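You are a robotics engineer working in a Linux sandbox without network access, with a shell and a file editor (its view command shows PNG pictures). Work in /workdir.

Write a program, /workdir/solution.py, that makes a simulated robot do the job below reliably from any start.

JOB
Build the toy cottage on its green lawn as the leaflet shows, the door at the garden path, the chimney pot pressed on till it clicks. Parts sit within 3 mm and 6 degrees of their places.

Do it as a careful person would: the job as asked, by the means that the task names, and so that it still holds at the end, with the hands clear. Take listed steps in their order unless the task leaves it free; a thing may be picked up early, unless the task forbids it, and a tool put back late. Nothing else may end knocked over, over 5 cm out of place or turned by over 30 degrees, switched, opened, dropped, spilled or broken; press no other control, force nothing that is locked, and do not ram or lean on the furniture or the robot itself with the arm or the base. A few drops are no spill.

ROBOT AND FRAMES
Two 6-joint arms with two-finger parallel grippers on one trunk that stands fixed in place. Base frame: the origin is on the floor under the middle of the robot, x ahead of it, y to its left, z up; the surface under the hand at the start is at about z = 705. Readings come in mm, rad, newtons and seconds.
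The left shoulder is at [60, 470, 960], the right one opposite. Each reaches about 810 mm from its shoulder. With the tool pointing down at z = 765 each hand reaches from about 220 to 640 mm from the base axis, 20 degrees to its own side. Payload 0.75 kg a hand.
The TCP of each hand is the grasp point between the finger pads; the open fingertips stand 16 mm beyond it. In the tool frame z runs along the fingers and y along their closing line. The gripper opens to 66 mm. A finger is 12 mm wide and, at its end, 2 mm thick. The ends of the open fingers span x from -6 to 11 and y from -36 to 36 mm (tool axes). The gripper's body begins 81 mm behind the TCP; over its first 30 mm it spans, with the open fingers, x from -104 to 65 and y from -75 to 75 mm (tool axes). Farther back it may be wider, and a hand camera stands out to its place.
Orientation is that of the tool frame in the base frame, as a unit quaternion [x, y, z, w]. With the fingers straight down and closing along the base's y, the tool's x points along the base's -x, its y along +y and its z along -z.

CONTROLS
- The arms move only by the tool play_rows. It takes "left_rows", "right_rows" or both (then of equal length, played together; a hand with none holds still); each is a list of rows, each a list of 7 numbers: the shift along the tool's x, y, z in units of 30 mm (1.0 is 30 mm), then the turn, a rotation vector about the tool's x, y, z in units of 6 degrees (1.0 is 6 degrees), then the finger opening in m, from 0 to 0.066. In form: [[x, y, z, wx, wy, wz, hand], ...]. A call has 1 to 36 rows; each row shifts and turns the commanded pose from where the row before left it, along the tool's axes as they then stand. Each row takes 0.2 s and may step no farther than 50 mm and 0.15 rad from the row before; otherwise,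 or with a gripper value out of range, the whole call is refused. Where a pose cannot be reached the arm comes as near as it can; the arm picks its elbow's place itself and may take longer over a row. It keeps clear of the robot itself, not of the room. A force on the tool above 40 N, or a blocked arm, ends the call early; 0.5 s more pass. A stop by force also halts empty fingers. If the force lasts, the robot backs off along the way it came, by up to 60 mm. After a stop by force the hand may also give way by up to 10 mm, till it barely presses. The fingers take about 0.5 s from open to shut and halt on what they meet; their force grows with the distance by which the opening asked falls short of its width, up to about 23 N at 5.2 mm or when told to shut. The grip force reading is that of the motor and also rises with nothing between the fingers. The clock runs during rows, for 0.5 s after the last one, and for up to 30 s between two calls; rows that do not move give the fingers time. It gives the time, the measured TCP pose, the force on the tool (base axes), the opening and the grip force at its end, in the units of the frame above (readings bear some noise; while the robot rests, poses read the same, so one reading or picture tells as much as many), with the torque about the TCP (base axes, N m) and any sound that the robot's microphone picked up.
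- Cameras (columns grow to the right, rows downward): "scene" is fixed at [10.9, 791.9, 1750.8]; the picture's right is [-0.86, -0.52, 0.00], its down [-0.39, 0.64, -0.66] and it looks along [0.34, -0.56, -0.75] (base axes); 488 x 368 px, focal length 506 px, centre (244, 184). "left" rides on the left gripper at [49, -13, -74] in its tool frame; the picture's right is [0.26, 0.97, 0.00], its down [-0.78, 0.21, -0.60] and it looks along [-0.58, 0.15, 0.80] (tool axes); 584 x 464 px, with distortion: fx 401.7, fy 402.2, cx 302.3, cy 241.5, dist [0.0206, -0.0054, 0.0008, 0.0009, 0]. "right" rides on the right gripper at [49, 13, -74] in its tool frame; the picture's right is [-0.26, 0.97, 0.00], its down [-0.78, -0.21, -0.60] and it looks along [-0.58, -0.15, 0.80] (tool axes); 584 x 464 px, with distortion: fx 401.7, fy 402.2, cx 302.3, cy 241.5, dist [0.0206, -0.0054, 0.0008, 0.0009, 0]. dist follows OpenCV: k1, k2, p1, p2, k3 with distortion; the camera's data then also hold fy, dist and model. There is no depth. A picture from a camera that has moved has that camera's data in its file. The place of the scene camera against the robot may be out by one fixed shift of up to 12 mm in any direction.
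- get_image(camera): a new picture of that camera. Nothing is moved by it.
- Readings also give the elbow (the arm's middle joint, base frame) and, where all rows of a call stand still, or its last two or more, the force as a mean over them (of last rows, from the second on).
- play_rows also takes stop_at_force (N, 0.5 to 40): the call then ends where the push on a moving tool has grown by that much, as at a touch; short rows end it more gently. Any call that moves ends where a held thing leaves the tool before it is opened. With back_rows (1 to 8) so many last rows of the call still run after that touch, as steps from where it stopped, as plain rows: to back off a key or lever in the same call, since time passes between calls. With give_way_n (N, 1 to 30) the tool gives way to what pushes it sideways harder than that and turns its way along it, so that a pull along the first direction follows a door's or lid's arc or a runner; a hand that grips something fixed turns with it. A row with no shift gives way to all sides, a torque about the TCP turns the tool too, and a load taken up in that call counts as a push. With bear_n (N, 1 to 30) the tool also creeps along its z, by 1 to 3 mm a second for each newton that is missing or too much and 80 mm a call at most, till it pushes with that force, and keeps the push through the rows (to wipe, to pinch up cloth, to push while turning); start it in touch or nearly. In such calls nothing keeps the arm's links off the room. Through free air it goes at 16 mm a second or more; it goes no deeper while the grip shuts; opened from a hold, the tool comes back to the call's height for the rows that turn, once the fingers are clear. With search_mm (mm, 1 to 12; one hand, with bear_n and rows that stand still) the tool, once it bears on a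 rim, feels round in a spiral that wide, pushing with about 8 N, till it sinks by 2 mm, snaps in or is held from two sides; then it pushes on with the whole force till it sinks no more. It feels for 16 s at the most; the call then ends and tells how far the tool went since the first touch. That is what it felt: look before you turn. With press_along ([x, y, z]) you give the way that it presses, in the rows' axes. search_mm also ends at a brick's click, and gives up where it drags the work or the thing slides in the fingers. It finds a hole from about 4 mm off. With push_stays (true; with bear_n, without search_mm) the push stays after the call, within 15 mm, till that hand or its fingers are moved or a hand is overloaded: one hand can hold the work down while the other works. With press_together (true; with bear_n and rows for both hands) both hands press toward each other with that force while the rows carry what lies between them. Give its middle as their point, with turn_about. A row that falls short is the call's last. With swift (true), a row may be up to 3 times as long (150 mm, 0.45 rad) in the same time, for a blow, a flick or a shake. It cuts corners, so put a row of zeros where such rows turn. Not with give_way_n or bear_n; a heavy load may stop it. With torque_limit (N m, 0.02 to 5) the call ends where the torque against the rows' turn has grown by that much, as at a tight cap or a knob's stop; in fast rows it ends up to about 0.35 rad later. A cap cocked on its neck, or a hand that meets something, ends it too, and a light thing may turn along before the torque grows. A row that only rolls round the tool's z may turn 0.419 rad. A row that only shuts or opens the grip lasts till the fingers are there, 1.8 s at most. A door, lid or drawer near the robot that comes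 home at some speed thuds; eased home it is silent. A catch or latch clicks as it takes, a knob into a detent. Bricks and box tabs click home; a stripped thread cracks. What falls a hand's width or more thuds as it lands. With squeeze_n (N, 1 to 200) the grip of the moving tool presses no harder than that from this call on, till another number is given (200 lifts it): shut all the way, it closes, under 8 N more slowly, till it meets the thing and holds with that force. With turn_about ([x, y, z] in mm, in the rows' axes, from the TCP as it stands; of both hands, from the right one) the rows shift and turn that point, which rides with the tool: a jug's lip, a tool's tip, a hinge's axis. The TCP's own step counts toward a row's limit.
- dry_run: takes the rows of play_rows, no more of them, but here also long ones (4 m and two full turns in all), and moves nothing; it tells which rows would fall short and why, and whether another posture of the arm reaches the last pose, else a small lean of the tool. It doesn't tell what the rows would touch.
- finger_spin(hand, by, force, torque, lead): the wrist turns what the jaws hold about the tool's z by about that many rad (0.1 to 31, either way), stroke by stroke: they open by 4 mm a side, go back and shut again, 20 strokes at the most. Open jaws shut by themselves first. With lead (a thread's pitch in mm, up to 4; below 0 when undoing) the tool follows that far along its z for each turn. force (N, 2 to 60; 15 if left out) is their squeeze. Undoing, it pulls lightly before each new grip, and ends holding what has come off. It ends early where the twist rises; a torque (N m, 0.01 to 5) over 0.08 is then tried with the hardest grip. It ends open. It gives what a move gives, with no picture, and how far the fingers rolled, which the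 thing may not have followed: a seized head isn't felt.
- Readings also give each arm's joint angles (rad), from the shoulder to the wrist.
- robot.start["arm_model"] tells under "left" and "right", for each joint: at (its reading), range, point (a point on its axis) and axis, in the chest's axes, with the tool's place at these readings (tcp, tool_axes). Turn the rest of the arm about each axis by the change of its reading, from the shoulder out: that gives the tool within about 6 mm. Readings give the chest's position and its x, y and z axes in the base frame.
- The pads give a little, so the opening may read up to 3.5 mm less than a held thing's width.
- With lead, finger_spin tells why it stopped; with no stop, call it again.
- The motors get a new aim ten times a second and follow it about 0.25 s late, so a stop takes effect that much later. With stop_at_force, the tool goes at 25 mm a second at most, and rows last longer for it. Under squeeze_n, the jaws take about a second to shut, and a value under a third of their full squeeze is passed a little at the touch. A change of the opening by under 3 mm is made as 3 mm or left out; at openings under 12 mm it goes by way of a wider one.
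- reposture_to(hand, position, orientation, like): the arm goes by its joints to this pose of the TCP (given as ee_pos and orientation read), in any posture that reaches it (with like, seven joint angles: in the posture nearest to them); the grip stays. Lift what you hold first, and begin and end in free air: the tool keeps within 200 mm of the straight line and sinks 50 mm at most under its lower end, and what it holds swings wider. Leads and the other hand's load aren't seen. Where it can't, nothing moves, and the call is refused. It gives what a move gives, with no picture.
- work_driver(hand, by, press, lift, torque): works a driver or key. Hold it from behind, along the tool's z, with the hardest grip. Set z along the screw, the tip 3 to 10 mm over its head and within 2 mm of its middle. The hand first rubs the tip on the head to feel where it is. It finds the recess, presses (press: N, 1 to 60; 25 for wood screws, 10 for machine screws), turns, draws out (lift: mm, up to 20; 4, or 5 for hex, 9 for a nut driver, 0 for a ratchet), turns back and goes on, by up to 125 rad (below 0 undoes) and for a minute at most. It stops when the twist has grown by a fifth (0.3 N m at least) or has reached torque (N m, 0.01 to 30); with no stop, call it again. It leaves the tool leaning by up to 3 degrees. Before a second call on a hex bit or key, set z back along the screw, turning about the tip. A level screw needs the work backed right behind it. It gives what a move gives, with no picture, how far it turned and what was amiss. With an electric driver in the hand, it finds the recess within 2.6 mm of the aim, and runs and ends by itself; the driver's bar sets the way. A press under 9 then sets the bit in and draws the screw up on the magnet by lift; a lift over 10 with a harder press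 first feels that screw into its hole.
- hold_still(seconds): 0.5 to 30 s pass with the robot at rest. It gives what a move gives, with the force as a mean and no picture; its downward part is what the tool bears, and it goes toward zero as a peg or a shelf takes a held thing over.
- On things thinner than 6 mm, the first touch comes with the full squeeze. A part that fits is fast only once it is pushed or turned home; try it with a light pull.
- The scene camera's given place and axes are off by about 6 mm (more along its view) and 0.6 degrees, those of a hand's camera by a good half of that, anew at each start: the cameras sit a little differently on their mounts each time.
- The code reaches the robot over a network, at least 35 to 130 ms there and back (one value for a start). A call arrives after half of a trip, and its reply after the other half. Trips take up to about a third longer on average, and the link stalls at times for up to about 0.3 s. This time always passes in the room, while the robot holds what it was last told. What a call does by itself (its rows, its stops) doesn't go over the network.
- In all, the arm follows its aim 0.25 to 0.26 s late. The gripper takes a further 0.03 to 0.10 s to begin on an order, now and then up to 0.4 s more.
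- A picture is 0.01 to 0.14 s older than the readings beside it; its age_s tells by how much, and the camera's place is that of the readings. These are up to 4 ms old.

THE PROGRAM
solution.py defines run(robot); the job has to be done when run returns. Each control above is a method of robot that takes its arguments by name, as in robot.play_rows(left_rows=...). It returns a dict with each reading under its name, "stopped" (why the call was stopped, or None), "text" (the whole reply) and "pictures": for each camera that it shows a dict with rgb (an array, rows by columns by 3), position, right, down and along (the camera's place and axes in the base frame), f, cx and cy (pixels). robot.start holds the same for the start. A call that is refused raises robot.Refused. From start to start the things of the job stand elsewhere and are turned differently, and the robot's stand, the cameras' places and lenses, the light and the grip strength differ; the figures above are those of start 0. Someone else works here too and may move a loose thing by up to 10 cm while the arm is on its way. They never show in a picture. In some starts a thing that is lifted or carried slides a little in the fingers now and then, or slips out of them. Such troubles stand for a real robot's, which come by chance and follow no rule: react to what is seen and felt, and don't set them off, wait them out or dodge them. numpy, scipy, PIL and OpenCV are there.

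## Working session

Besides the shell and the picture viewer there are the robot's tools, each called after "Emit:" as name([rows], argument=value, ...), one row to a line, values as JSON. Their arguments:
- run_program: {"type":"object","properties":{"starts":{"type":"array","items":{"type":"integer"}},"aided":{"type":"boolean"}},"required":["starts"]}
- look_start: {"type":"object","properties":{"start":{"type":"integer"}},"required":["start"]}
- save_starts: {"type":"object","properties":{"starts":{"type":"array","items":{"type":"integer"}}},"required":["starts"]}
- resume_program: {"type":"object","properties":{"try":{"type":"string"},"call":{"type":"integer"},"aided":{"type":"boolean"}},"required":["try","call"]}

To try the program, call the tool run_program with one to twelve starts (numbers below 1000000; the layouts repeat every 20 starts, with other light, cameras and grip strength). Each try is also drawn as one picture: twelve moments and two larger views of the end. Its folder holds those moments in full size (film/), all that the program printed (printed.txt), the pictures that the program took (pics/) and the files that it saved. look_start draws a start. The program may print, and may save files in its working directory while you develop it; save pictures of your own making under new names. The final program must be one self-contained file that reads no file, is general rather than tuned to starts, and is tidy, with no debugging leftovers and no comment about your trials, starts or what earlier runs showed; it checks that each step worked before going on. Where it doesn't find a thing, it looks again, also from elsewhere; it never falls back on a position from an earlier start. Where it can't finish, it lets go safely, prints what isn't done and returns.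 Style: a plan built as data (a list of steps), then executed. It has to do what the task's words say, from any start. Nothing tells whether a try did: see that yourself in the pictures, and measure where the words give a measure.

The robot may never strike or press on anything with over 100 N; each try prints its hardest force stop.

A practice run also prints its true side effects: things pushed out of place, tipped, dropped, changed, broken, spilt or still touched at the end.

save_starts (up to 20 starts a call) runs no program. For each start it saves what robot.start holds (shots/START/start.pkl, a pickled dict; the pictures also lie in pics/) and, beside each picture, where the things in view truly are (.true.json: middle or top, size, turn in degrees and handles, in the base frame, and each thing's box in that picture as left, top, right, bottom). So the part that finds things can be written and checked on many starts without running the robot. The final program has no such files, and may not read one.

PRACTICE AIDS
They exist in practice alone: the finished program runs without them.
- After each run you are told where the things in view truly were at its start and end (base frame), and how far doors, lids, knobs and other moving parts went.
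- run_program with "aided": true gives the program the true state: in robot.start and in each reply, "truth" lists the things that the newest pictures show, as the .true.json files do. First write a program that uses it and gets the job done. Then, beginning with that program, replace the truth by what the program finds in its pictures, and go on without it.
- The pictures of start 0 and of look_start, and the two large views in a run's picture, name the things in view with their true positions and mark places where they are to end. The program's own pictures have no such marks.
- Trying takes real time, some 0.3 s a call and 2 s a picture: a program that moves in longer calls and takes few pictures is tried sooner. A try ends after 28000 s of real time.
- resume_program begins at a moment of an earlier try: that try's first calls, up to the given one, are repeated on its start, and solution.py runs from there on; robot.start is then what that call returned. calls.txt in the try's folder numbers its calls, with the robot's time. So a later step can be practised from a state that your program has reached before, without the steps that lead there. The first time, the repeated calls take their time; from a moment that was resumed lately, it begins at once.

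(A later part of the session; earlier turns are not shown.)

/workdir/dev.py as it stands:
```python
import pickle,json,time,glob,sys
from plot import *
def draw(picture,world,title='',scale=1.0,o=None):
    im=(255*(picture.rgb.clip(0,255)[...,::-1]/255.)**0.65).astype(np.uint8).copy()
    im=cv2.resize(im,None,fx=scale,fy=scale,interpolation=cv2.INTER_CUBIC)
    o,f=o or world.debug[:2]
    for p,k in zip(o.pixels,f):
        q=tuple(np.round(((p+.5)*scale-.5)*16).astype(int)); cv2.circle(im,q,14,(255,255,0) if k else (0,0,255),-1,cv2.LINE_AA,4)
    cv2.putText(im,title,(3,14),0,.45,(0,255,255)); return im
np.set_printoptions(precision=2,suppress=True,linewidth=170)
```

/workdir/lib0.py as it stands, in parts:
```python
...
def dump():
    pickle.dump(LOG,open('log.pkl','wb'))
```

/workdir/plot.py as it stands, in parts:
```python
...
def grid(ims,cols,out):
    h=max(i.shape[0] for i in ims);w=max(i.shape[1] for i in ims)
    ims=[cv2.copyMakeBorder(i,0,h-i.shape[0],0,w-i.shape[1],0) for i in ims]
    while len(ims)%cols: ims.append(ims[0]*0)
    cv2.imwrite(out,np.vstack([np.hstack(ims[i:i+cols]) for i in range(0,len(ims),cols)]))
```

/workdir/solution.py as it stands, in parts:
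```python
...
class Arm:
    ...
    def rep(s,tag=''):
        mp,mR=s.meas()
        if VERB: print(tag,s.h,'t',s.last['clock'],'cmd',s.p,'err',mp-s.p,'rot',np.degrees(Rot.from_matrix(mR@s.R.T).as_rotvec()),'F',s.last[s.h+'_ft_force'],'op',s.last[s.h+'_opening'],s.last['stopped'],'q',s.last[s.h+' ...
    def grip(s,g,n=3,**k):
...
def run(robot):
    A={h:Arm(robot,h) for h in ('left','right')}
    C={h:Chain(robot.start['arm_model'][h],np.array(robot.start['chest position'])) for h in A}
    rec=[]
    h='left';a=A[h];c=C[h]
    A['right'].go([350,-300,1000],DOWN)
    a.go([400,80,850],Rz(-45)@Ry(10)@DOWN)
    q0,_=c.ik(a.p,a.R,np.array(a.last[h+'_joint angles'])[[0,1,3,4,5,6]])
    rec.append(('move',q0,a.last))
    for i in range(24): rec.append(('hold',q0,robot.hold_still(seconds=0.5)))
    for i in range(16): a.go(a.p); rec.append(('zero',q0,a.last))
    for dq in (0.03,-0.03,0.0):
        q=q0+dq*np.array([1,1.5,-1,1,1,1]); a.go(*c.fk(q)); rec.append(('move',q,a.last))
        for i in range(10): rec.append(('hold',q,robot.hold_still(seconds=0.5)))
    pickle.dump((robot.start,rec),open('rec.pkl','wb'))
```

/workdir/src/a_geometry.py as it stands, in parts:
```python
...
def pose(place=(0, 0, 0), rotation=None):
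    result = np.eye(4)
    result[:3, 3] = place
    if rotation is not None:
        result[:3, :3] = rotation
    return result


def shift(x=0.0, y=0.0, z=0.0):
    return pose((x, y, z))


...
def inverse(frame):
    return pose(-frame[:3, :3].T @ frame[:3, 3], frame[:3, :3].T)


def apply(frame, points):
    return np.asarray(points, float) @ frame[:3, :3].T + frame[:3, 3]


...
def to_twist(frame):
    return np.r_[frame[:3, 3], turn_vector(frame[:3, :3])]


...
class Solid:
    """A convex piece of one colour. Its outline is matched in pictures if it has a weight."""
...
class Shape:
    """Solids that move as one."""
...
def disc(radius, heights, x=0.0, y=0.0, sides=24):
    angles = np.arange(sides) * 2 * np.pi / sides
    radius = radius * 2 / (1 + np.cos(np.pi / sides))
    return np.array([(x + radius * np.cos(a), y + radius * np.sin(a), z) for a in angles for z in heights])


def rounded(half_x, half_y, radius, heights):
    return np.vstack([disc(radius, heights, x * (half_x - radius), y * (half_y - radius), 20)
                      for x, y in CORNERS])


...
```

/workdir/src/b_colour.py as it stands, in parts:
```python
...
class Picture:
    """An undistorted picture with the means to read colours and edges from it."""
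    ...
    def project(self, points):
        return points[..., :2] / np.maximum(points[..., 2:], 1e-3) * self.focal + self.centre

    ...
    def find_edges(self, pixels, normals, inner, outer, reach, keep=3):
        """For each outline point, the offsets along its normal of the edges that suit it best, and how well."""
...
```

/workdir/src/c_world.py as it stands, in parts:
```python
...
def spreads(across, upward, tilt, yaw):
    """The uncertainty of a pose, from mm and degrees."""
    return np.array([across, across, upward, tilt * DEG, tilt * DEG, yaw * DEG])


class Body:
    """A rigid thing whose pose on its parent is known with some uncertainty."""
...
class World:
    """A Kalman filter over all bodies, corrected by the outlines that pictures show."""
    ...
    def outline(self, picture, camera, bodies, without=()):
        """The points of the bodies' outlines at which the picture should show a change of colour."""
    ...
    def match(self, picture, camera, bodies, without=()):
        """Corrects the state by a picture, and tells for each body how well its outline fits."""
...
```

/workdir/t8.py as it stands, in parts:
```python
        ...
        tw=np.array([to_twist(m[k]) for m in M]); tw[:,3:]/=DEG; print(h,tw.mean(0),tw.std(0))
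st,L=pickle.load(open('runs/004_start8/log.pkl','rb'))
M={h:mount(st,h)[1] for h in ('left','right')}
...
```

View /workdir/v/m1.png

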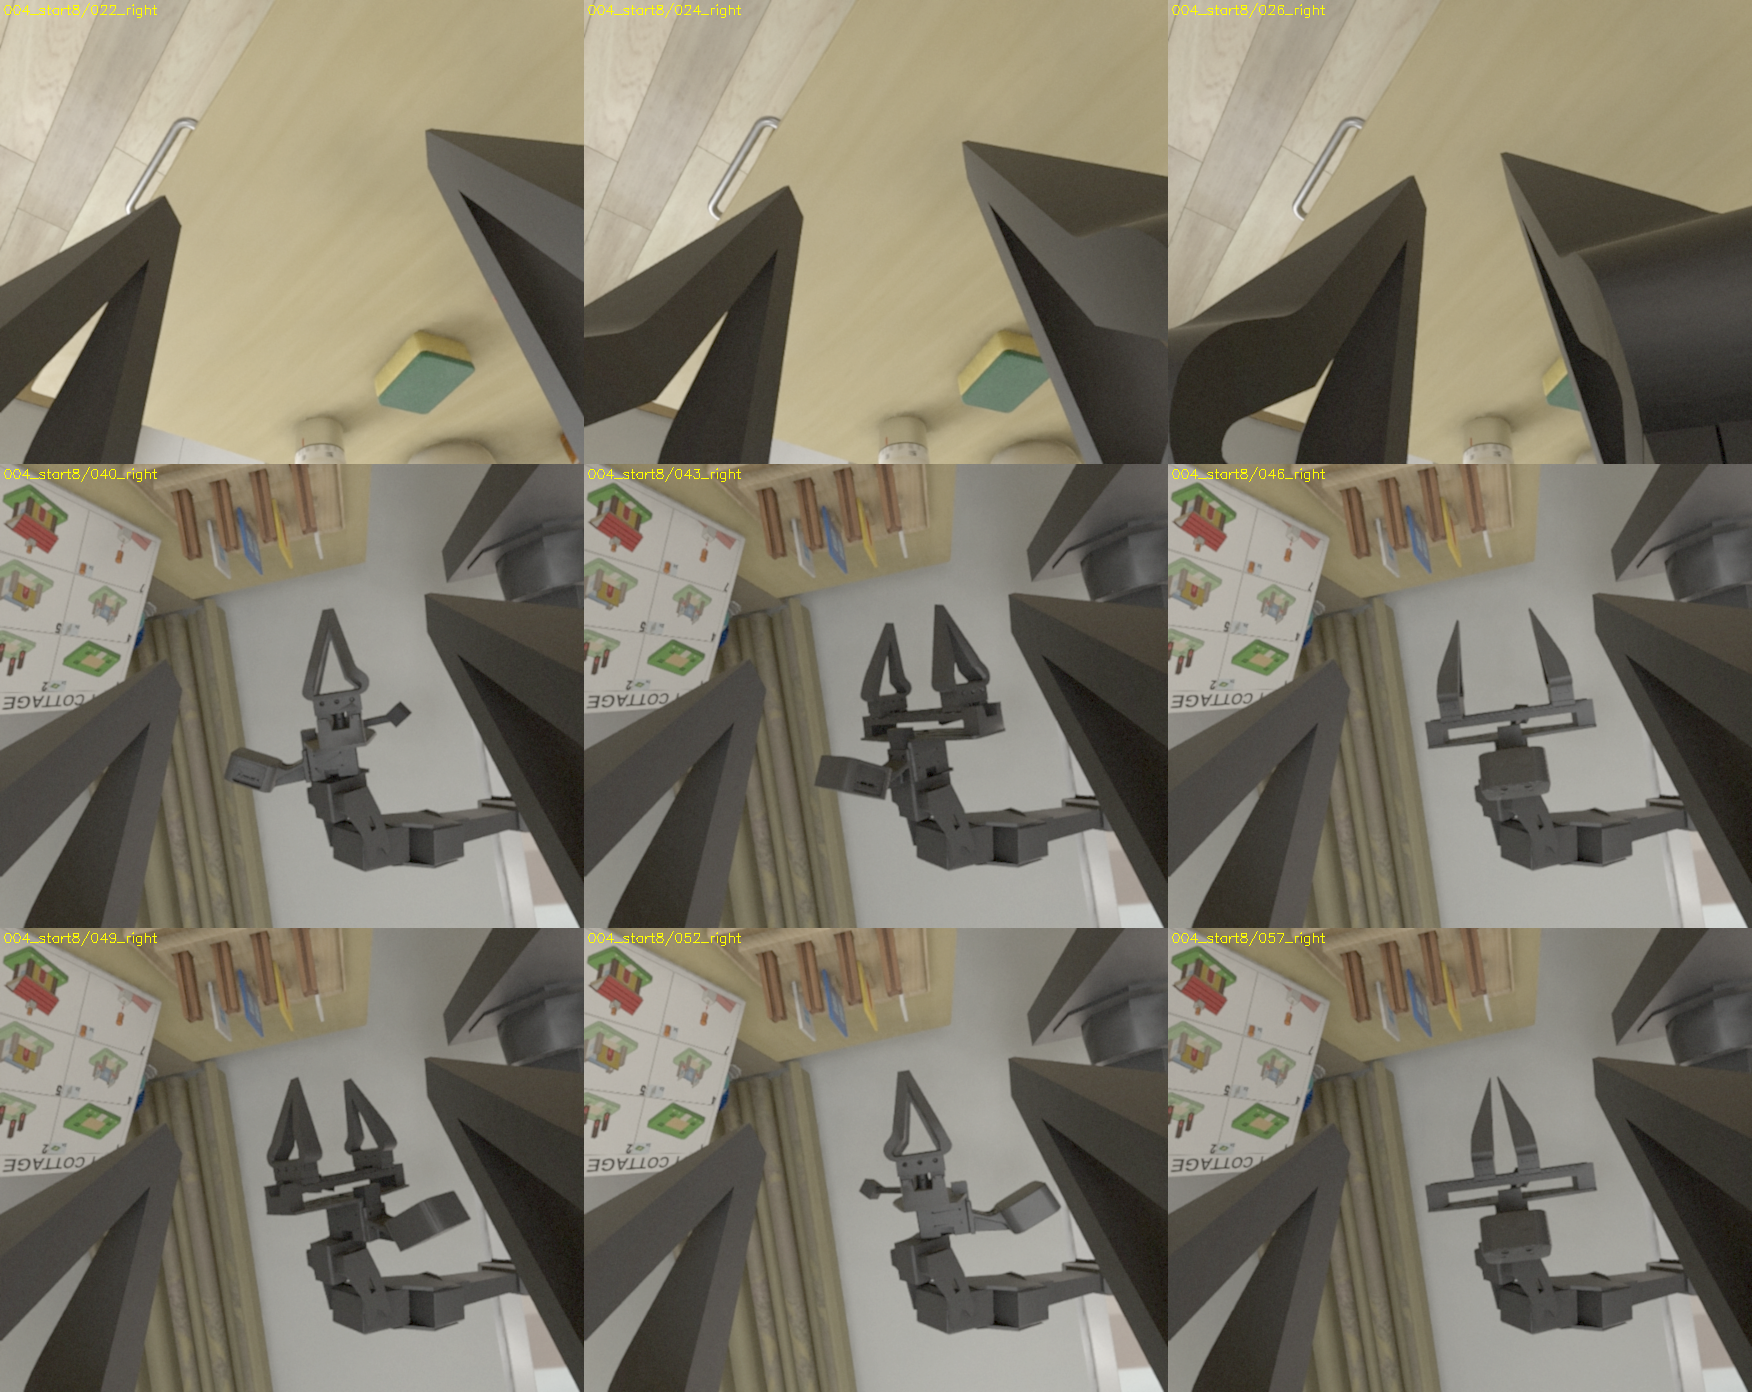

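```bash
cd /workdir; python3 - <<'E'
import json,glob,numpy as np,pickle
np.set_printoptions(precision=0,suppress=True,linewidth=200)
clut={}
for s in range(20):
    T={}
    for f in glob.glob(f'shots/{s}/pics/*.true.json'):
        for t in json.load(open(f))['things']: T[(t['name'],tuple(t['centre']))]=t
    T=list(T.values()); g=lambda n:[t for t in T if n in t['name']]
    f=lambda t:'(%d,%d,%d)'%(t['centre'][0],t['centre'][1],t['yaw'])
    tr=sorted(g('tray'),key=lambda t:-t['centre'][1])
    l=g('lawn')[0]; c=np.array(l['centre'][:2])
    print(s,'lawn',f(l),'dL %d dR %d'%(np.hypot(*(c-(60,470))),np.hypot(*(c-(60,-470)))),'trays',*map(f,tr),'roof',*map(f,g('roof')),'pot',*[f(t)+'z%d'%t['centre'][2] for t in g('pot') if 'chimney' in t['name']],'leaf',*map(f,g('leaflet')))
    for t in T:
        if not any(k in t['name'] for k in ('cottage','post','tray','chimney')) and t['foot_top_z'][1]>706:
            a=np.radians(t['yaw']); ex=abs(np.cos(a))*t['size'][0]/2+abs(np.sin(a))*t['size'][1]/2
            clut.setdefault(t['name'],[]).append((t['centre'][0]-ex-tr[0]['centre'][0],t['centre'][0]-ex-c[0],t['centre'][1]-c[1],t['foot_top_z'][1]))
for k,v in clut.items(): v=np.array(v); print(k,len(v),v.min(0),v.max(0))
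E
```

```text
0 lawn (441,-9,-101) dL 612 dR 598 trays (435,289,-91) (440,-313,-88) roof (459,-287,-74) pot (421,-431,-79)z720 leafTraceback (most recent call last):
  File "<stdin>", line 14, in <module>
KeyError: 'foot_top_z'
```

```bash
cd /workdir; cat > t13.py <<'E'
import json,glob,numpy as np,pickle
np.set_printoptions(precision=0,suppress=True,linewidth=200)
clut={};LAY=[]
for s in range(20):
    T={}
    for f in glob.glob(f'shots/{s}/pics/*.true.json'):
        for t in json.load(open(f))['things']:
            if 'foot_top_z' in t: T[(t['name'],tuple(t['centre']))]=t
    T=list(T.values()); g=lambda n:[t for t in T if n in t['name']]; LAY.append(T)
    f=lambda t:'(%d,%d,%d)'%(t['centre'][0],t['centre'][1],t['yaw'])
    tr=sorted(g('tray'),key=lambda t:-t['centre'][1])
    l=g('lawn')[0]; c=np.array(l['centre'][:2])
    print(s,'lawn',f(l),'dL %d dR %d'%(np.hypot(*(c-(60,470))),np.hypot(*(c-(60,-470)))),'trays',*map(f,tr),'roof',*map(f,g('roof')),'pot',*[f(t)+'z%d'%t['centre'][2] for t in g('pot') if 'chimney' in t['name']],'leaf',*map(f,g('leaflet')))
    for t in T:
        if not any(k in t['name'] for k in ('cottage','post','tray','chimney')) and t['foot_top_z'][1]>706:
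            a=np.radians(t['yaw']); ex=abs(np.cos(a))*t['size'][0]/2+abs(np.sin(a))*t['size'][1]/2
            clut.setdefault(t['name'],[]).append((t['centre'][0]-ex-tr[0]['centre'][0],t['centre'][0]-ex-c[0],t['centre'][1]-c[1],t['foot_top_z'][1]))
for k,v in clut.items(): v=np.array(v); print(k,len(v),v.min(0),v.max(0))
pickle.dump(LAY,open('layouts.pkl','wb'))
E
python3 t13.py
```

```text
0 lawn (441,-9,-101) dL 612 dR 598 trays (435,289,-91) (440,-313,-88) roof (459,-287,-74) pot (421,-431,-79)z720 leaf
1 lawn (355,84,-83) dL 485 dR 627 trays (336,362,-93) (314,-242,-88) roof (305,-269,138) pot (347,-426,89)z714 leaf (655,186,-87)
2 lawn (418,55,-87) dL 548 dR 635 trays (384,323,-90) (379,-239,-87) roof (419,-165,-176) pot (372,-451,171)z714 leaf (649,187,-95)
3 lawn (401,100,-112) dL 503 dR 664 trays (433,401,-93) (423,-208,-92) roof (463,-226,-109) pot (331,-260,-129)z720 leaf (689,240,-90)
4 lawn (346,-18,109) dL 565 dR 534 trays (382,289,-95) (394,-307,-93) roof (415,-283,-79) pot (298,-302,-56)z720 leaf (693,143,-86)
5 lawn (352,27,75) dL 530 dR 576 trays (335,353,-94) (343,-258,-91) roof (396,-246,89) pot (248,-243,165)z720 leaf (654,187,-100)
6 lawn (421,34,-32) dL 566 dR 619 trays (391,366,-94) (364,-270,-89) roof (375,-228,-153) pot (325,-386,51)z720 leaf (675,182,-85)
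7 lawn (441,143,77) dL 502 dR 721 trays (435,458,-100) (435,-150,-90) roof (418,-139,-63) pot (444,-340,-23)z715 leaf
8 lawn (484,81,-7) dL 575 dR 695 trays (485,380,-90) (470,-208,-85) roof (488,-182,-71) pot (393,-326,128)z720 leaf
9 lawn (520,-3,-77) dL 659 dR 655 trays (489,300,-86) (473,-297,-87) roof (438,-252,12) pot (436,-489,-118)z715 leaf
10 lawn (439,127,-158) dL 511 dR 707 trays (438,419,-89) (455,-166,-90) roof (452,-139,54) pot (442,-289,-90)z720 leaf
11 lawn (314,-53,-100) dL 581 dR 488 trays (340,266,-91) (322,-345,-88) roof (280,-311,-96) pot (332,-442,17)z720 leaf
12 lawn (473,45,77) dL 592 dR 660 trays (485,380,-90) (485,-245,-92) roof (519,-216,-100) pot (388,-162,-145)z720 leaf
13 lawn (444,-18,2) dL 620 dR 593 trays (440,242,-91) (424,-279,-91) roof (384,-239,104) pot leaf (722,146,-98)
14 lawn (353,-23,-79) dL 573 dR 534 trays (386,298,-96) (401,-301,-89) roof (425,-302,-2) pot (315,-350,99)z720 leaf (655,121,-92)
15 lawn (443,81,-89) dL 545 dR 671 trays (443,355,-91) (435,-200,-90) roof (470,-282,179) pot (379,-387,142)z714 leaf (729,239,-82)
16 lawn (422,45,-179) dL 558 dR 629 trays (384,330,-100) (385,-250,-90) roof (362,-209,-33) pot (288,-446,-168)z714 leaf (701,201,-99)
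17 lawn (498,21,20) dL 627 dR 657 trays (492,336,-93) (501,-281,-92) roof (522,-257,-78) pot (398,-301,60)z720 leaf
18 lawn (343,46,103) dL 509 dR 588 trays (387,327,-91) (391,-256,-93) roof (368,-201,-18) pot (326,-352,-93)z723 leaf (665,199,-85)
19 lawn (417,46,-90) dL 554 dR 627 trays (385,330,-90) (394,-276,-94) roof (381,-278,156) pot leaf (686,175,-97)
blue stacking ring 13 [ 162.  133. -254.  723.] [ 171.  212. -167.  723.]
green stacking ring 7 [ 238.  207. -199.  723.] [ 245.  265. -112.  723.]
leaflet 12 [151. 117. 102. 970.] [212. 236. 164. 970.]
teal fish ball 1 [348. 384. 552. 804.] [348. 384. 552. 804.]
red cube block 1 [ 224.  250. -237.  737.] [ 224.  250. -237.  737.]
```

```bash
cd /workdir; python3 - <<'E'
import pickle,numpy as np
for s in (0,7,13):
    st=pickle.load(open(f'shots/{s}/start.pkl','rb'))
    print({k:v for k,v in st.items() if k not in('pictures','text','arm_model')})
    print(st['arm_model']['right']['point'][1], st['arm_model'].keys())
E
cat > src/d_shapes.py <<'E'


# ---------------------------------------------------------------- the parts and the hands

SOCKET_DEPTH, POST_HEIGHT, PANEL_HEIGHT = 18.0, 99.0, 75.0


def lawn_shape():
    paint = (0, 0.05)
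    daisies = ((72.6, -71.6), (42, -68.1), (-44.1, -71.6), (-76.8, -68.3))
    return Shape([Solid(rounded(95, 85, 12, (-22, 0)), "green", 0.5),
                  Solid(box((-42, 42), (-34, 34), paint), "wood"),
                  Solid(box((-15.5, 15.5), (-84.3, -34), paint), "white")]
                 + [Solid(disc(4.3, paint, x, y, 12), "white") for x, y in daisies])


def post_shape(half=10.0, groove=3.0, core=5.0, bevel=1.5):
    bar = np.vstack([box((groove, half), (groove, half), (bevel, POST_HEIGHT - bevel)),
                     box((groove + bevel, half - bevel), (groove + bevel, half - bevel), (0, POST_HEIGHT))])
    return Shape([Solid(box((-core, core), (-core, core), (0, POST_HEIGHT)), "brown")]
                 + [Solid(bar * (x, y, 1), "brown") for x, y in CORNERS])


def panel_shape(length, colour):
    return Shape([Solid(box((-length / 2, length / 2), (-2.5, 2.5), (0, PANEL_HEIGHT)), colour)])


def finger_shape(side, x0=-1.5, x1=8.0, y0=0.0, y1=1.4, x2=-13.0, x3=19.5, y2=3.7, y3=17.0, tip=16.0):
    blade = np.vstack([box((x0, x1), (y0, y1), (tip,)), box((x2, x3), (y2, y3), (-30,))])
    heel = np.vstack([box((-21, 21), (5.5, 27), (-36, -62)), box((31,), (5.5, 27), (-42, -56))])
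    return Shape([Solid(blade * (1, side, 1), "black"), Solid(heel * (1, side, 1), "black", 0)])


def palm_shape():
    return Shape([Solid(points, "black", 0) for points in (
        box((-20, 25), (-75, 75), (-62, -105)), box((-104, -55), (-25, 25), (-90, -135)),
        box((-55, 30), (-25, 25), (-105, -225)))])
E
cat > src/e_arm.py <<'E'


# ---------------------------------------------------------------- the arms

def about_y(angle):
    return np.array([[np.cos(angle), 0, np.sin(angle)], [0, 1, 0], [-np.sin(angle), 0, np.cos(angle)]])


def about_z(angle):
    return np.array([[np.cos(angle), -np.sin(angle), 0], [np.sin(angle), np.cos(angle), 0], [0, 0, 1]])


class Chain:
    """The joints of one arm: waist, shoulder, elbow, forearm roll, wrist pitch and wrist roll."""

    JOINTS = [0, 1, 3, 4, 5, 6]

    def __init__(self, model, chest):
        points, angles = np.array(model["point"])[self.JOINTS], np.array(model["at"])[self.JOINTS]
        self.limits = np.array(model["range"])[self.JOINTS]
        self.shoulder = points[1] + chest
        upper = about_z(angles[0]) @ (points[2] - points[1])
        self.bend = np.arctan2(upper[0], upper[2]) - angles[1]
        self.upper, self.fore, self.hand = np.linalg.norm([upper, points[4] - points[2], model["tcp"] - points[4]],
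                                                          axis=1)

    def links(self, angles):
        """The tool's pose, and a point on the axis of each joint and that axis."""
        waist = about_z(-angles[0])
        fore = waist @ about_y(angles[1] + angles[2])
        hand = fore @ about_z(-angles[3]) @ about_y(angles[4])
        elbow = self.shoulder + self.upper * (waist @ about_y(angles[1] + self.bend))[:, 2]
        wrist = elbow + self.fore * fore[:, 2]
        return (pose(wrist + self.hand * hand[:, 2], hand @ about_z(-angles[5])),
                np.array([self.shoulder, self.shoulder, elbow, wrist, wrist, wrist]),
                np.array([-UP, waist[:, 1], waist[:, 1], -fore[:, 2], hand[:, 1], -hand[:, 2]]))

    def tool(self, angles):
        return self.links(angles)[0]

    def stretch(self, tool):
        """By how much the arm could be longer than it has to be for this pose of the tool."""
        return self.upper + self.fore - np.linalg.norm(tool[:3, 3] - self.hand * tool[:3, 2] - self.shoulder)

    def postures(self, tool):
        """The joint angles for a pose of the tool, with the wrist bent one way and the other."""
        wrist = tool[:3, 3] - self.hand * tool[:3, 2] - self.shoulder
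        span = min(np.linalg.norm(wrist), self.upper + self.fore - 1e-6)
        slope, waist = np.arctan2(np.hypot(*wrist[:2]), wrist[2]), -np.arctan2(wrist[1], wrist[0])
        upper, fore = (np.arccos(np.clip((span ** 2 + a ** 2 - b ** 2) / (2 * span * a), -1, 1))
                       for a, b in ((self.upper, self.fore), (self.fore, self.upper)))
        shoulder = slope - upper - self.bend
        rest = (about_z(-waist) @ about_y(slope + fore)).T @ tool[:3, :3]
        return np.array([(waist, shoulder, slope + fore - shoulder, -np.arctan2(way * rest[1, 2], way * rest[0, 2]),
                          way * np.arccos(np.clip(rest[2, 2], -1, 1)), -np.arctan2(way * rest[2, 1], -way * rest[2, 0]))
                         for way in (1, -1)])

    def nearest(self, tool, angles):
        postures = angles + (self.postures(tool) - angles + np.pi) % (2 * np.pi) - np.pi
        return postures[np.abs(postures - angles).sum(1).argmin()]

    def slack(self, angles):
        """The least distance of a joint from its limits."""
        return min((angles - self.limits[:, 0]).min(), (self.limits[:, 1] - angles).min())

    def loads(self, angles):
        """About how hard the arm's weight turns each joint, as a share of the most."""
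        tool, points, axes = self.links(angles)
        weights = np.array([points[2], points[3], tool[:3, 3] - 110 * tool[:3, 2] - 8 * tool[:3, 0]])
        borne = np.array([[1, 1, 1], [1, 1, 1], [0, 1, 1], [0, 0, 1], [0, 0, 1], [0, 0, 1]])
        levers = (np.cross(weights - points[:, None], -UP) * axes[:, None]).sum(2)
        return (levers * borne).sum(1) / (1, 1500, 700, 90, 90, 90)


class Arm(Body):
    """One arm, as the pose of its tool. Its state is the error of its joint readings.

    That error has a fixed part, a part that grows with the load, and a part that wanders as the joints move.
    """

    FIXED = np.array([15, 20, 20, 45, 25, 25]) * 1e-3
    LOADED = np.array([0, 12, 12, 12, 12, 0]) * 1e-3
    WANDERING = np.array([2.5, 2.5, 2.5, 4, 4, 4]) * 1e-3
    WANDERING_SPAN = 0.4

    def __init__(self, world, side, start):
        super().__init__(world, side, None, np.zeros(18), np.r_[self.FIXED, self.LOADED, self.WANDERING], palm_shape())
        self.chain = Chain(start["arm_model"][side], np.array(start["chest position"]))
        self.angles = np.array(start[f"{side}_joint angles"])[Chain.JOINTS]
        self.opening, self.squeeze, self.force = 0.0, 0.0, np.zeros(3)
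        self.mount = inverse(self.reported(start)) @ Picture(start["pictures"][side]).given
        self.camera = Body(world, "camera", self, self.mount, np.r_[2.5, 2.5, 3.5, np.full(3, 0.4 * DEG)])
        self.fingers = [Body(world, "finger", self, np.eye(4), spreads(0.1, 0.1, 0.05, 0.05), finger_shape(way))
                        for way in (1, -1)]
        self.read(start)
        self.aim = self.angles
        self.lags = np.array([[3, 12, 7, 5, 5, 4], [-3, -32, -11, -5, -5, -4]]) * 1e-3

    def reported(self, reply):
        return pose(reply[f"{self.name}_ee_pos"], Rotation.from_quat(reply[f"{self.name}_orientation"]).as_matrix())

    def read(self, reply):
        self.note(self.reported(reply), np.array(reply[f"{self.name}_joint angles"])[Chain.JOINTS])
        opening = reply[f"{self.name}_opening"]
        for way, finger in zip((1, -1), self.fingers):
            finger.local = shift(y=way * (opening - self.opening) / 2) @ finger.local
        self.opening, self.squeeze = opening, reply[f"{self.name}_gripper_force"]
        self.force = np.array(reply.get(f"{self.name}_mean force", reply[f"{self.name}_ft_force"]))

    def note(self, tool, roughly):
        """Takes in a new reading of the tool's pose."""
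        angles = self.chain.nearest(tool, roughly)
        kept = np.exp(-np.linalg.norm(angles - self.angles) / self.WANDERING_SPAN)
        slot = slice(self.slot.start + 12, self.slot.stop)
        self.world.covariance[slot] *= kept
        self.world.covariance[:, slot] *= kept
        self.world.covariance[slot, slot] += np.diag((1 - kept ** 2) * self.WANDERING ** 2)
        self.local = self.local * np.repeat([1, 1, kept], 6)
        self.angles, self.load = angles, self.chain.loads(angles)

    def true_angles(self):
        return self.angles + self.local[:6] + self.local[6:12] * self.load + self.local[12:]

    def placed(self):
        return self.chain.tool(self.true_angles())

    def response(self):
        _, points, axes = self.chain.links(self.true_angles())
        twists = np.hstack([np.cross(points, axes), axes]).T
        result = np.zeros((6, len(self.world.covariance)))
        result[:, self.slot] = np.hstack([twists, twists * self.load, twists])
        return result

    def correct(self, error):
        self.local = self.local + error
E
cat > build.sh <<'E'
#!/bin/bash
# usage: build.sh [experiment.py]  -> solution.py
cd /workdir; cat src/*.py > lib.py
if [ -n "$1" ]; then cat lib.py dev.py $1 | grep -v '^from plot' > solution.py; else cp lib.py solution.py; fi
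E
chmod +x build.sh; ./build.sh; cat > t14.py <<'E'
from lib import *
exec(open('dev.py').read())
st,LOG=pickle.load(open('runs/004_start8/log.pkl','rb'))
w=World();L=Arm(w,'left',st);R=Arm(w,'right',st)
for tag,cam,r,last in LOG[::3]:
    L.read(last);R.read(last)
    for a in (L,R): print(tag,(a.angles-np.array(last[a.name+'_joint angles'])[Chain.JOINTS])*1e3,gap(a.placed(),a.reported(last)),a.load)
E
python3 t14.py
```

```text
{'stopped': None, 'clock': 0.0, 'left_ee_pos': [349.6, 229.3, 1042.7], 'left_orientation': [0.001, 1.0, 0.003, -0.004], 'left_ft_force': [-0.1, 0.4, 0.5], 'left_moment': [0.05, 0.01, 0.02], 'left_opening': 65.9, 'left_gripper_force': 0.0, 'left_joint angles': [0.693, 0.063, 0.0, 1.552, 0.002, 1.536, 0.691], 'left_elbow': [121.0, 419.9, 1256.0], 'right_ee_pos': [343.7, -83.4, 1012.8], 'right_orientation': [-0.001, 1.0, -0.006, -0.003], 'right_ft_force': [0.2, 0.2, -0.1], 'right_moment': [-0.04, 0.04, -0.01], 'right_opening': 65.9, 'right_gripper_force': 0.1, 'right_joint angles': [0.939, 0.443, 0.0, 1.105, -0.002, 1.607, 0.935], 'right_elbow': [168.0, -323.1, 1205.0], 'chest position': [0.0, -0.0, 960.1], 'chest axes': [[1.0, -0.0002, 0.0], [0.0002, 1.0, 0.0], [0.0, 0.0, 1.0]]}
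[60.0, -470.0, 0.0] dict_keys(['left', 'right'])
{'stopped': None, 'clock': 0.0, 'left_ee_pos': [271.5, 392.0, 970.8], 'left_orientation': [0.002, 1.0, 0.002, -0.003], 'left_ft_force': [0.4, 0.1, -0.2], 'left_moment': [-0.01, 0.04, 0.03], 'left_opening': 66.0, 'left_gripper_force': 0.1, 'left_joint angles': [0.354, -0.393, 0.0, 2.265, -0.002, 1.274, 0.351], 'left_elbow': [4.0, 491.1, 1259.9], 'right_ee_pos': [287.2, 30.5, 921.1], 'right_orientation': [-0.002, 1.0, -0.007, -0.003], 'right_ft_force': [0.4, 0.2, 0.7], 'right_moment': [0.04, 0.01, -0.02], 'right_opening': 66.0, 'right_gripper_force': 0.1, 'right_joint angles': [1.145, 0.778, 0.0, 0.829, 0.002, 1.552, 1.14], 'right_elbow': [165.1, -240.0, 1132.0], 'chest position': [-0.1, -0.2, 959.9], 'chest axes': [[1.0, 0.0, 0.0], [0.0, 1.0, 0.0], [0.0, 0.0, 1.0]]}
[60.0, -470.0, 0.0] dict_keys(['left', 'right'])
{'stopped': None, 'clock': 0.0, 'left_ee_pos': [425.0, 265.5, 1022.0], 'left_orientation': [0.001, 1.0, 0.003, -0.005], 'left_ft_force': [0.1, 0.5, 0.9], 'left_moment': [0.01, 0.02, 0.01], 'left_opening': 66.0, 'left_gripper_force': 0.0, 'left_joint angles': [0.51, 0.211, 0.0, 1.422, 0.002, 1.52, 0.508], 'left_elbow': [165.8, 410.9, 1241.1], 'right_ee_pos': [397.8, -126.8, 944.7], 'right_orientation': [-0.001, 1.0, -0.005, -0.005], 'right_ft_force': [-1.0, -1.0, -1.2], 'right_moment': [0.06, -0.01, -0.02], 'right_opening': 66.0, 'right_gripper_force': 0.1, 'right_joint angles': [0.794, 0.475, 0.0, 1.283, 0.0, 1.4, 0.791], 'right_elbow': [193.1, -335.0, 1200.0], 'chest position': [0.3, -0.1, 959.9], 'chest axes': [[1.0, -0.0002, 0.0], [0.0002, 1.0, 0.0], [0.0, 0.0, 1.0]]}
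[60.0, -470.0, 0.0] dict_keys(['left', 'right'])
open0.066 [-0.36 -0.11 -1.8  -0.29  0.37 -0.5 ] (np.float64(1.9691137908567693e-13), np.float64(5.184412514954229e-16)) [0.   0.4  0.74 0.02 0.09 0.  ]
open0.066 [-1064.68  1455.96 -1455.47   -17.9      0.34 -1065.86] (np.float64(2.5421149729252077e-13), np.float64(8.959951792867235e-16)) [ 0.    0.56  0.82 -0.03  0.06  0.  ]
open0.005 [-0.02 -0.27  0.07 -0.28 -0.37  1.11] (np.float64(1.1718571004216928e-13), np.float64(8.021827145007865e-17)) [0.   0.4  0.74 0.02 0.09 0.  ]
open0.005 [-1064.71  1456.03 -1457.04   -16.84    -0.89 -1066.23] (np.float64(1.6077746776921858e-13), np.float64(3.2317403997880064e-16)) [ 0.    0.56  0.82 -0.04  0.06  0.  ]
open0.044 [-0.38 -0.59 -0.39  0.58 -0.32 -2.92] (np.float64(4.1382633578908315e-13), np.float64(4.88296288567881e-16)) [0.   0.55 0.85 0.05 0.08 0.  ]
open0.044 [  663.48  1455.64 -1454.19   -66.44    -2.14  -701.5 ] (np.float64(2.2914314707516465e-13), np.float64(5.338866075119078e-16)) [ 0.    0.4   0.73 -0.    0.09 -0.  ]
open0 [-1.95  0.33 -0.23  0.58  0.6  -2.5 ] (np.float64(2.8421709430404007e-13), np.float64(6.641694477769177e-16)) [0.   0.55 0.85 0.05 0.08 0.  ]
open0 [  659.33  1455.97 -1456.56   -54.31    -0.14  -714.56] (np.float64(3.410605131648481e-13), np.float64(5.495676618403628e-16)) [ 0.    0.4   0.73 -0.01  0.08 -0.  ]
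grip-45 [ 0.6   0.01  0.1  -1.31 -0.51  1.47] (np.float64(1.1368683772161603e-13), np.float64(3.1375125611633343e-16)) [ 0.    0.74  0.86  0.01  0.09 -0.  ]
grip-45 [ -953.17  1454.69 -1454.86  1015.67 -1955.51   119.96] (np.float64(3.410605131648481e-13), np.float64(8.953911827288246e-16)) [0.   0.59 0.85 0.72 0.05 0.  ]
grip-90 [-0.53 -0.39  1.07  0.93 -1.29  1.16] (np.float64(3.979039320256561e-13), np.float64(8.061053849309122e-16)) [ 0.    0.74  0.85 -0.06  0.06 -0.  ]
grip-90 [ -953.4   1455.4  -1456.17  1014.01 -1953.62   119.2 ] (np.float64(5.712692894303979e-13), np.float64(7.459000792831559e-16)) [0.   0.59 0.85 0.72 0.05 0.  ]
grip-180 [ 0.46 -0.56 -0.79 -1.49  0.69  0.89] (np.float64(2.5421149729252077e-13), np.float64(6.321702618638044e-16)) [ 0.    0.73  0.84 -0.05 -0.06  0.  ]
grip-180 [ -952.73  1457.08 -1454.62  1009.55 -1954.4    124.24] (np.float64(0.0), np.float64(5.911472397613978e-16)) [0.   0.6  0.85 0.72 0.05 0.  ]
```

```bash
cd /workdir; python3 - <<'E'
import pickle,numpy as np
st,LOG=pickle.load(open('runs/004_start8/log.pkl','rb'))
print(st['arm_model']['right']); print(st['right_joint angles'],st['right_ee_pos']); print(LOG[0][3]['right_joint angles'],LOG[0][3]['right_ee_pos'])
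E
```

```text
{'at': [0.99519, 0.7477, 0.0, 0.6243, 0.0014, 1.78425, 0.99222], 'range': [[-3.05433, 3.05433], [-1.81514, 1.22173], [0.0, 0.0], [0.03491, 3.10669], [-3.05433, 3.05433], [-1.8326, 2.19911], [-3.05433, 3.05433]], 'point': [[60.0, -470.0, -48.1], [60.0, -470.0, 0.0], [60.0, -470.0, 0.0], [194.8, -262.3, 179.5], [301.6, -97.8, 219.0], [354.9, -15.6, 238.7], [354.0, -16.8, 134.0]], 'axis': [[0.0, 0.0, 1.0], [-0.8388, 0.5444, 0.0], [0.0, 0.0, 0.0], [-0.8388, 0.5444, 0.0], [0.5337, 0.8223, 0.1974], [-0.839, 0.5442, 0.0013], [-0.0092, -0.0117, -0.9999]], 'slides': [False, False, False, False, False, False, False], 'tcp': [353.2, -17.9, 39.0], 'tool_axes': [[-1.0, -0.0023, 0.0084], [-0.0024, 0.9999, -0.0117], [-0.0084, -0.0117, -0.9999]]}
[0.995, 0.747, 0.0, 0.625, 0.002, 1.784, 0.993] [353.2, -18.0, 999.1]
[0.532, 0.108, 0.0, 1.794, 0.009, 1.257, 0.532] [379.3, -279.9, 954.4]
```

```bash
cd /workdir; python3 - <<'E'
s=open('src/e_arm.py').read()
s=s.replace('''        points, angles = np.array(model["point"])[self.JOINTS], np.array(model["at"])[self.JOINTS]
''','''        self.signs = np.where([1, 0, 0, 1, 0, 1], -np.sign(model["axis"][0][2]), 1)
        points, angles = np.array(model["point"])[self.JOINTS], self.own(model["at"])
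''')
s=s.replace('''    def links(self, angles):''','''    def own(self, readings):
        """The six joint angles, counted the same way on both arms."""
        return np.array(readings)[self.JOINTS] * self.signs

    def links(self, angles):''')
s=s.replace('np.array(start[f"{side}_joint angles"])[Chain.JOINTS]','self.chain.own(start[f"{side}_joint angles"])')
s=s.replace('np.array(reply[f"{self.name}_joint angles"])[Chain.JOINTS]','self.chain.own(reply[f"{self.name}_joint angles"])')
open('src/e_arm.py','w').write(s)
E
./build.sh; sed -i "s/np.array(last\[a.name+'_joint angles'\])\[Chain.JOINTS\]/a.chain.own(last[a.name+'_joint angles'])/" t14.py; python3 t14.py | tail -4
cat > fit.py <<'E'
from lib import *
exec(open('dev.py').read())
from scipy.spatial import cKDTree
def fit(groups,params,sig,its=5,reach=4):
    """groups: list of (world, [view]); view=(picture,camera,bodies,setup); setup(params) sets shapes/opening. All world states persist (no jitter model)."""
    names=list(params); p=np.array([params[k] for k in names],float); p0=p.copy(); sig=np.array([sig.get(k,sig.get('*',1)) for k in names])
    states=[np.zeros(len(w.covariance)) for w,_ in groups]
    for it in range(its):
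        H=np.diag(1/sig**2); g=-(p-p0)/sig**2; back=[]; res=[]
        for gi,(w,views) in enumerate(groups):
            n=len(w.covariance); Pi=np.linalg.inv(w.covariance+1e-12*np.eye(n))
            A=np.zeros((n+len(p),)*2); b=np.zeros(n+len(p)); A[:n,:n]=Pi; b[:n]=-Pi@states[gi]
            for pic,cam,bodies,setup in views:
                setup(dict(zip(names,p))); o=w.outline(pic,cam,bodies)
                if len(o.pixels)<5: continue
                off,su=pic.find_edges(o.pixels,o.normals,o.inner,o.outer,reach)
                k=(su*np.exp(-(off/reach)**2)).argmax(1); r=off[np.arange(len(k)),k]; su=su[np.arange(len(k)),k]
                J=np.zeros((len(r),len(p)))
                for j in range(len(p)):
                    q=p.copy(); q[j]+=0.02; setup(dict(zip(names,q))); o2=w.outline(pic,cam,bodies)
                    d,i=cKDTree(np.c_[o2.pixels,20*o2.normals]).query(np.c_[o.pixels,20*o.normals])
                    J[:,j]=((o2.pixels[i]-o.pixels)*o.normals).sum(1)/0.02*(d<4)
                setup(dict(zip(names,p)))
                W=o.weights*(su>0.2)/o.blur**2/(1+(r/(o.blur*max(1.2,4-it)))**2)/8; F=np.c_[o.response,J]
                A+=(F.T*W)@F; b+=F.T@(W*r); res+=list(np.abs(r[su>0.2]))
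                pic.dbg=(o,(su>0.2)&(np.abs(r)<1+o.blur))
            K=np.linalg.solve(A[:n,:n],np.c_[A[:n,n:],b[:n]]); H+=A[n:,n:]-A[n:,:n]@K[:,:-1]; g+=b[n:]-A[n:,:n]@K[:,-1]; back.append(K)
        dp=np.linalg.solve(H,g); p+=dp
        for gi,(w,_) in enumerate(groups):
            d=back[gi][:,-1]-back[gi][:,:-1]@dp; w.correct(d); states[gi]+=d
        print(it,'med %.2f n %d'%(np.median(res),len(res)),' '.join('%s=%.2f'%(k,v) for k,v in zip(names,p)))
    print('sd',np.sqrt(np.diag(np.linalg.inv(H))))
    return dict(zip(names,p))
def wire(im,pic,cam,body,scale=1.0,col=(0,255,255)):
    T=inverse(cam.placed())@body.placed()
    for e in body.shape.edges:
        a=apply(T,e[:2])
        if (a[:,2]>5).all():
            px=((pic.project(a)+.5)*scale-.5)*16; cv2.line(im,tuple(px[0].astype(int)),tuple(px[1].astype(int)),col,1,cv2.LINE_AA,4)
    return im
def base(pic,scale=1.0,g=0.65):
    im=(255*(pic.rgb.clip(0,255)[...,::-1]/255.)**g).astype(np.uint8).copy()
    return cv2.resize(im,None,fx=scale,fy=scale,interpolation=cv2.INTER_CUBIC)
E
cat > t15.py <<'E'
from fit import *
groups=[]
def fview(w,a,pic,opening,tracked=None):
    t=tracked or a
    def setup(p):
        for way,f in zip((1,-1),t.fingers):
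            f.shape=FS(way,p); f.local=shift(y=way*(opening-t.opening)/2)@f.local
        t.opening=opening
    return (pic,a.camera,t.fingers,setup)
C={}
def FS(way,p):
    k=(way,*p.values())
    if k not in C: C[k]=finger_shape(way,**p)
    return C[k]
P0=dict(x0=-1.5,x1=8.0,y0=0.0,y1=1.4,x2=-13.0,x3=19.5,y2=3.7,y3=19.0,tip=16.0)
def prematch(w,v):
    cov=w.covariance.copy(); v[3](P0); m=w.match(v[0],v[1],v[2]); w.covariance=cov; return m
for s in range(20):
    st=pickle.load(open(f'shots/{s}/start.pkl','rb'))
    for side in ('left','right'):
        w=World();a=Arm(w,side,st); v=fview(w,a,Picture(st['pictures'][side]),66.0); prematch(w,v); groups.append((w,[v]))
st,LOG=pickle.load(open('runs/004_start8/log.pkl','rb'))
for side,idx in(('left',range(4)),('right',range(5,9))):
    w=World();a=Arm(w,side,st); vs=[fview(w,a,Picture(LOG[i][2]['pictures'][side]),LOG[i][3][side+'_opening']) for i in idx]; prematch(w,vs[0]); groups.append((w,vs))
for i in (10,12,14,16,18,20):
    w=World();L=Arm(w,'left',st);R=Arm(w,'right',st);L.read(LOG[i][3]);R.read(LOG[i][3]); pic=Picture(LOG[i][2]['pictures']['right'])
    v=fview(w,R,pic,L.opening,L); groups.append((w,[v])); w.L=L
p=fit(groups[:42],P0,{'*':2,'y0':.3,'tip':.5},its=6,reach=10)
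ims=[]
for w,vs in groups[40:42]:
    for v in vs: v[3](p); im=draw(v[0],w,o=v[0].dbg); [wire(im,v[0],v[1],f) for f in v[2]]; ims.append(im)
grid(ims,4,'v/m1.png')
print(np.array([to_twist(inverse(w.bodies[0].mount)@w.bodies[1].local) for w,_ in groups[:40:2]]).mean(0),np.array([to_twist(inverse(w.bodies[0].mount)@w.bodies[1].local) for w,_ in groups[1:40:2]]).mean(0),np.array([to_twist(inverse(w.bodies[0].mount)@w.bodies[1].local) for w,_ in groups[:40]]).std(0)*[1,1,1,57,57,57])
E
time python3 t15.py
```

```text
grip-90 [-0.53 -0.39  1.07  0.93 -1.29  1.16] (np.float64(3.979039320256561e-13), np.float64(8.061053849309122e-16)) [ 0.    0.74  0.85 -0.06  0.06 -0.  ]
grip-90 [-1.4  -0.04 -0.74  2.42 -0.38 -3.21] (np.float64(2.7847474288855413e-13), np.float64(1.0179388496892828e-15)) [ 0.    0.59  0.85  0.72 -0.05  0.  ]
grip-180 [ 0.46 -0.56 -0.79 -1.49  0.69  0.89] (np.float64(2.5421149729252077e-13), np.float64(6.321702618638044e-16)) [ 0.    0.73  0.84 -0.05 -0.06  0.  ]
grip-180 [-0.73  1.65  0.82 -2.04  0.4   1.83] (np.float64(1.7053025658242404e-13), np.float64(3.608361777033958e-16)) [ 0.    0.6   0.85  0.72 -0.05  0.  ]
0 med 0.69 n 6413 x0=-0.93 x1=8.91 y0=0.04 y1=1.92 x2=-15.38 x3=19.05 y2=4.26 y3=20.04 tip=13.77
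1 med 0.15 n 6524 x0=-1.16 x1=8.83 y0=0.04 y1=1.73 x2=-16.24 x3=18.86 y2=4.48 y3=20.89 tip=14.53
2 med 0.09 n 6653 x0=-1.22 x1=8.77 y0=0.01 y1=1.71 x2=-16.66 x3=18.82 y2=4.59 y3=21.34 tip=15.07
3 med 0.09 n 6734 x0=-1.28 x1=8.72 y0=0.02 y1=1.73 x2=-16.91 x3=18.77 y2=4.67 y3=21.68 tip=15.38
4 med 0.09 n 6769 x0=-1.27 x1=8.72 y0=0.01 y1=1.73 x2=-17.00 x3=18.79 y2=4.70 y3=21.82 tip=15.54
5 med 0.09 n 6798 x0=-1.32 x1=8.67 y0=0.00 y1=1.74 x2=-17.16 x3=18.75 y2=4.74 y3=21.95 tip=15.70
sd [0.42 0.41 0.07 0.18 0.44 0.42 0.1  0.48 0.27]
[-0.01 -0.4  -1.51 -0.02  0.   -0.  ] [ 0.83 -1.31  0.81 -0.02  0.    0.  ] [2.35 2.43 3.96 0.2  0.15 0.26]
real	0m7.508s
user	0m7.619s
sys	0m0.478s
```

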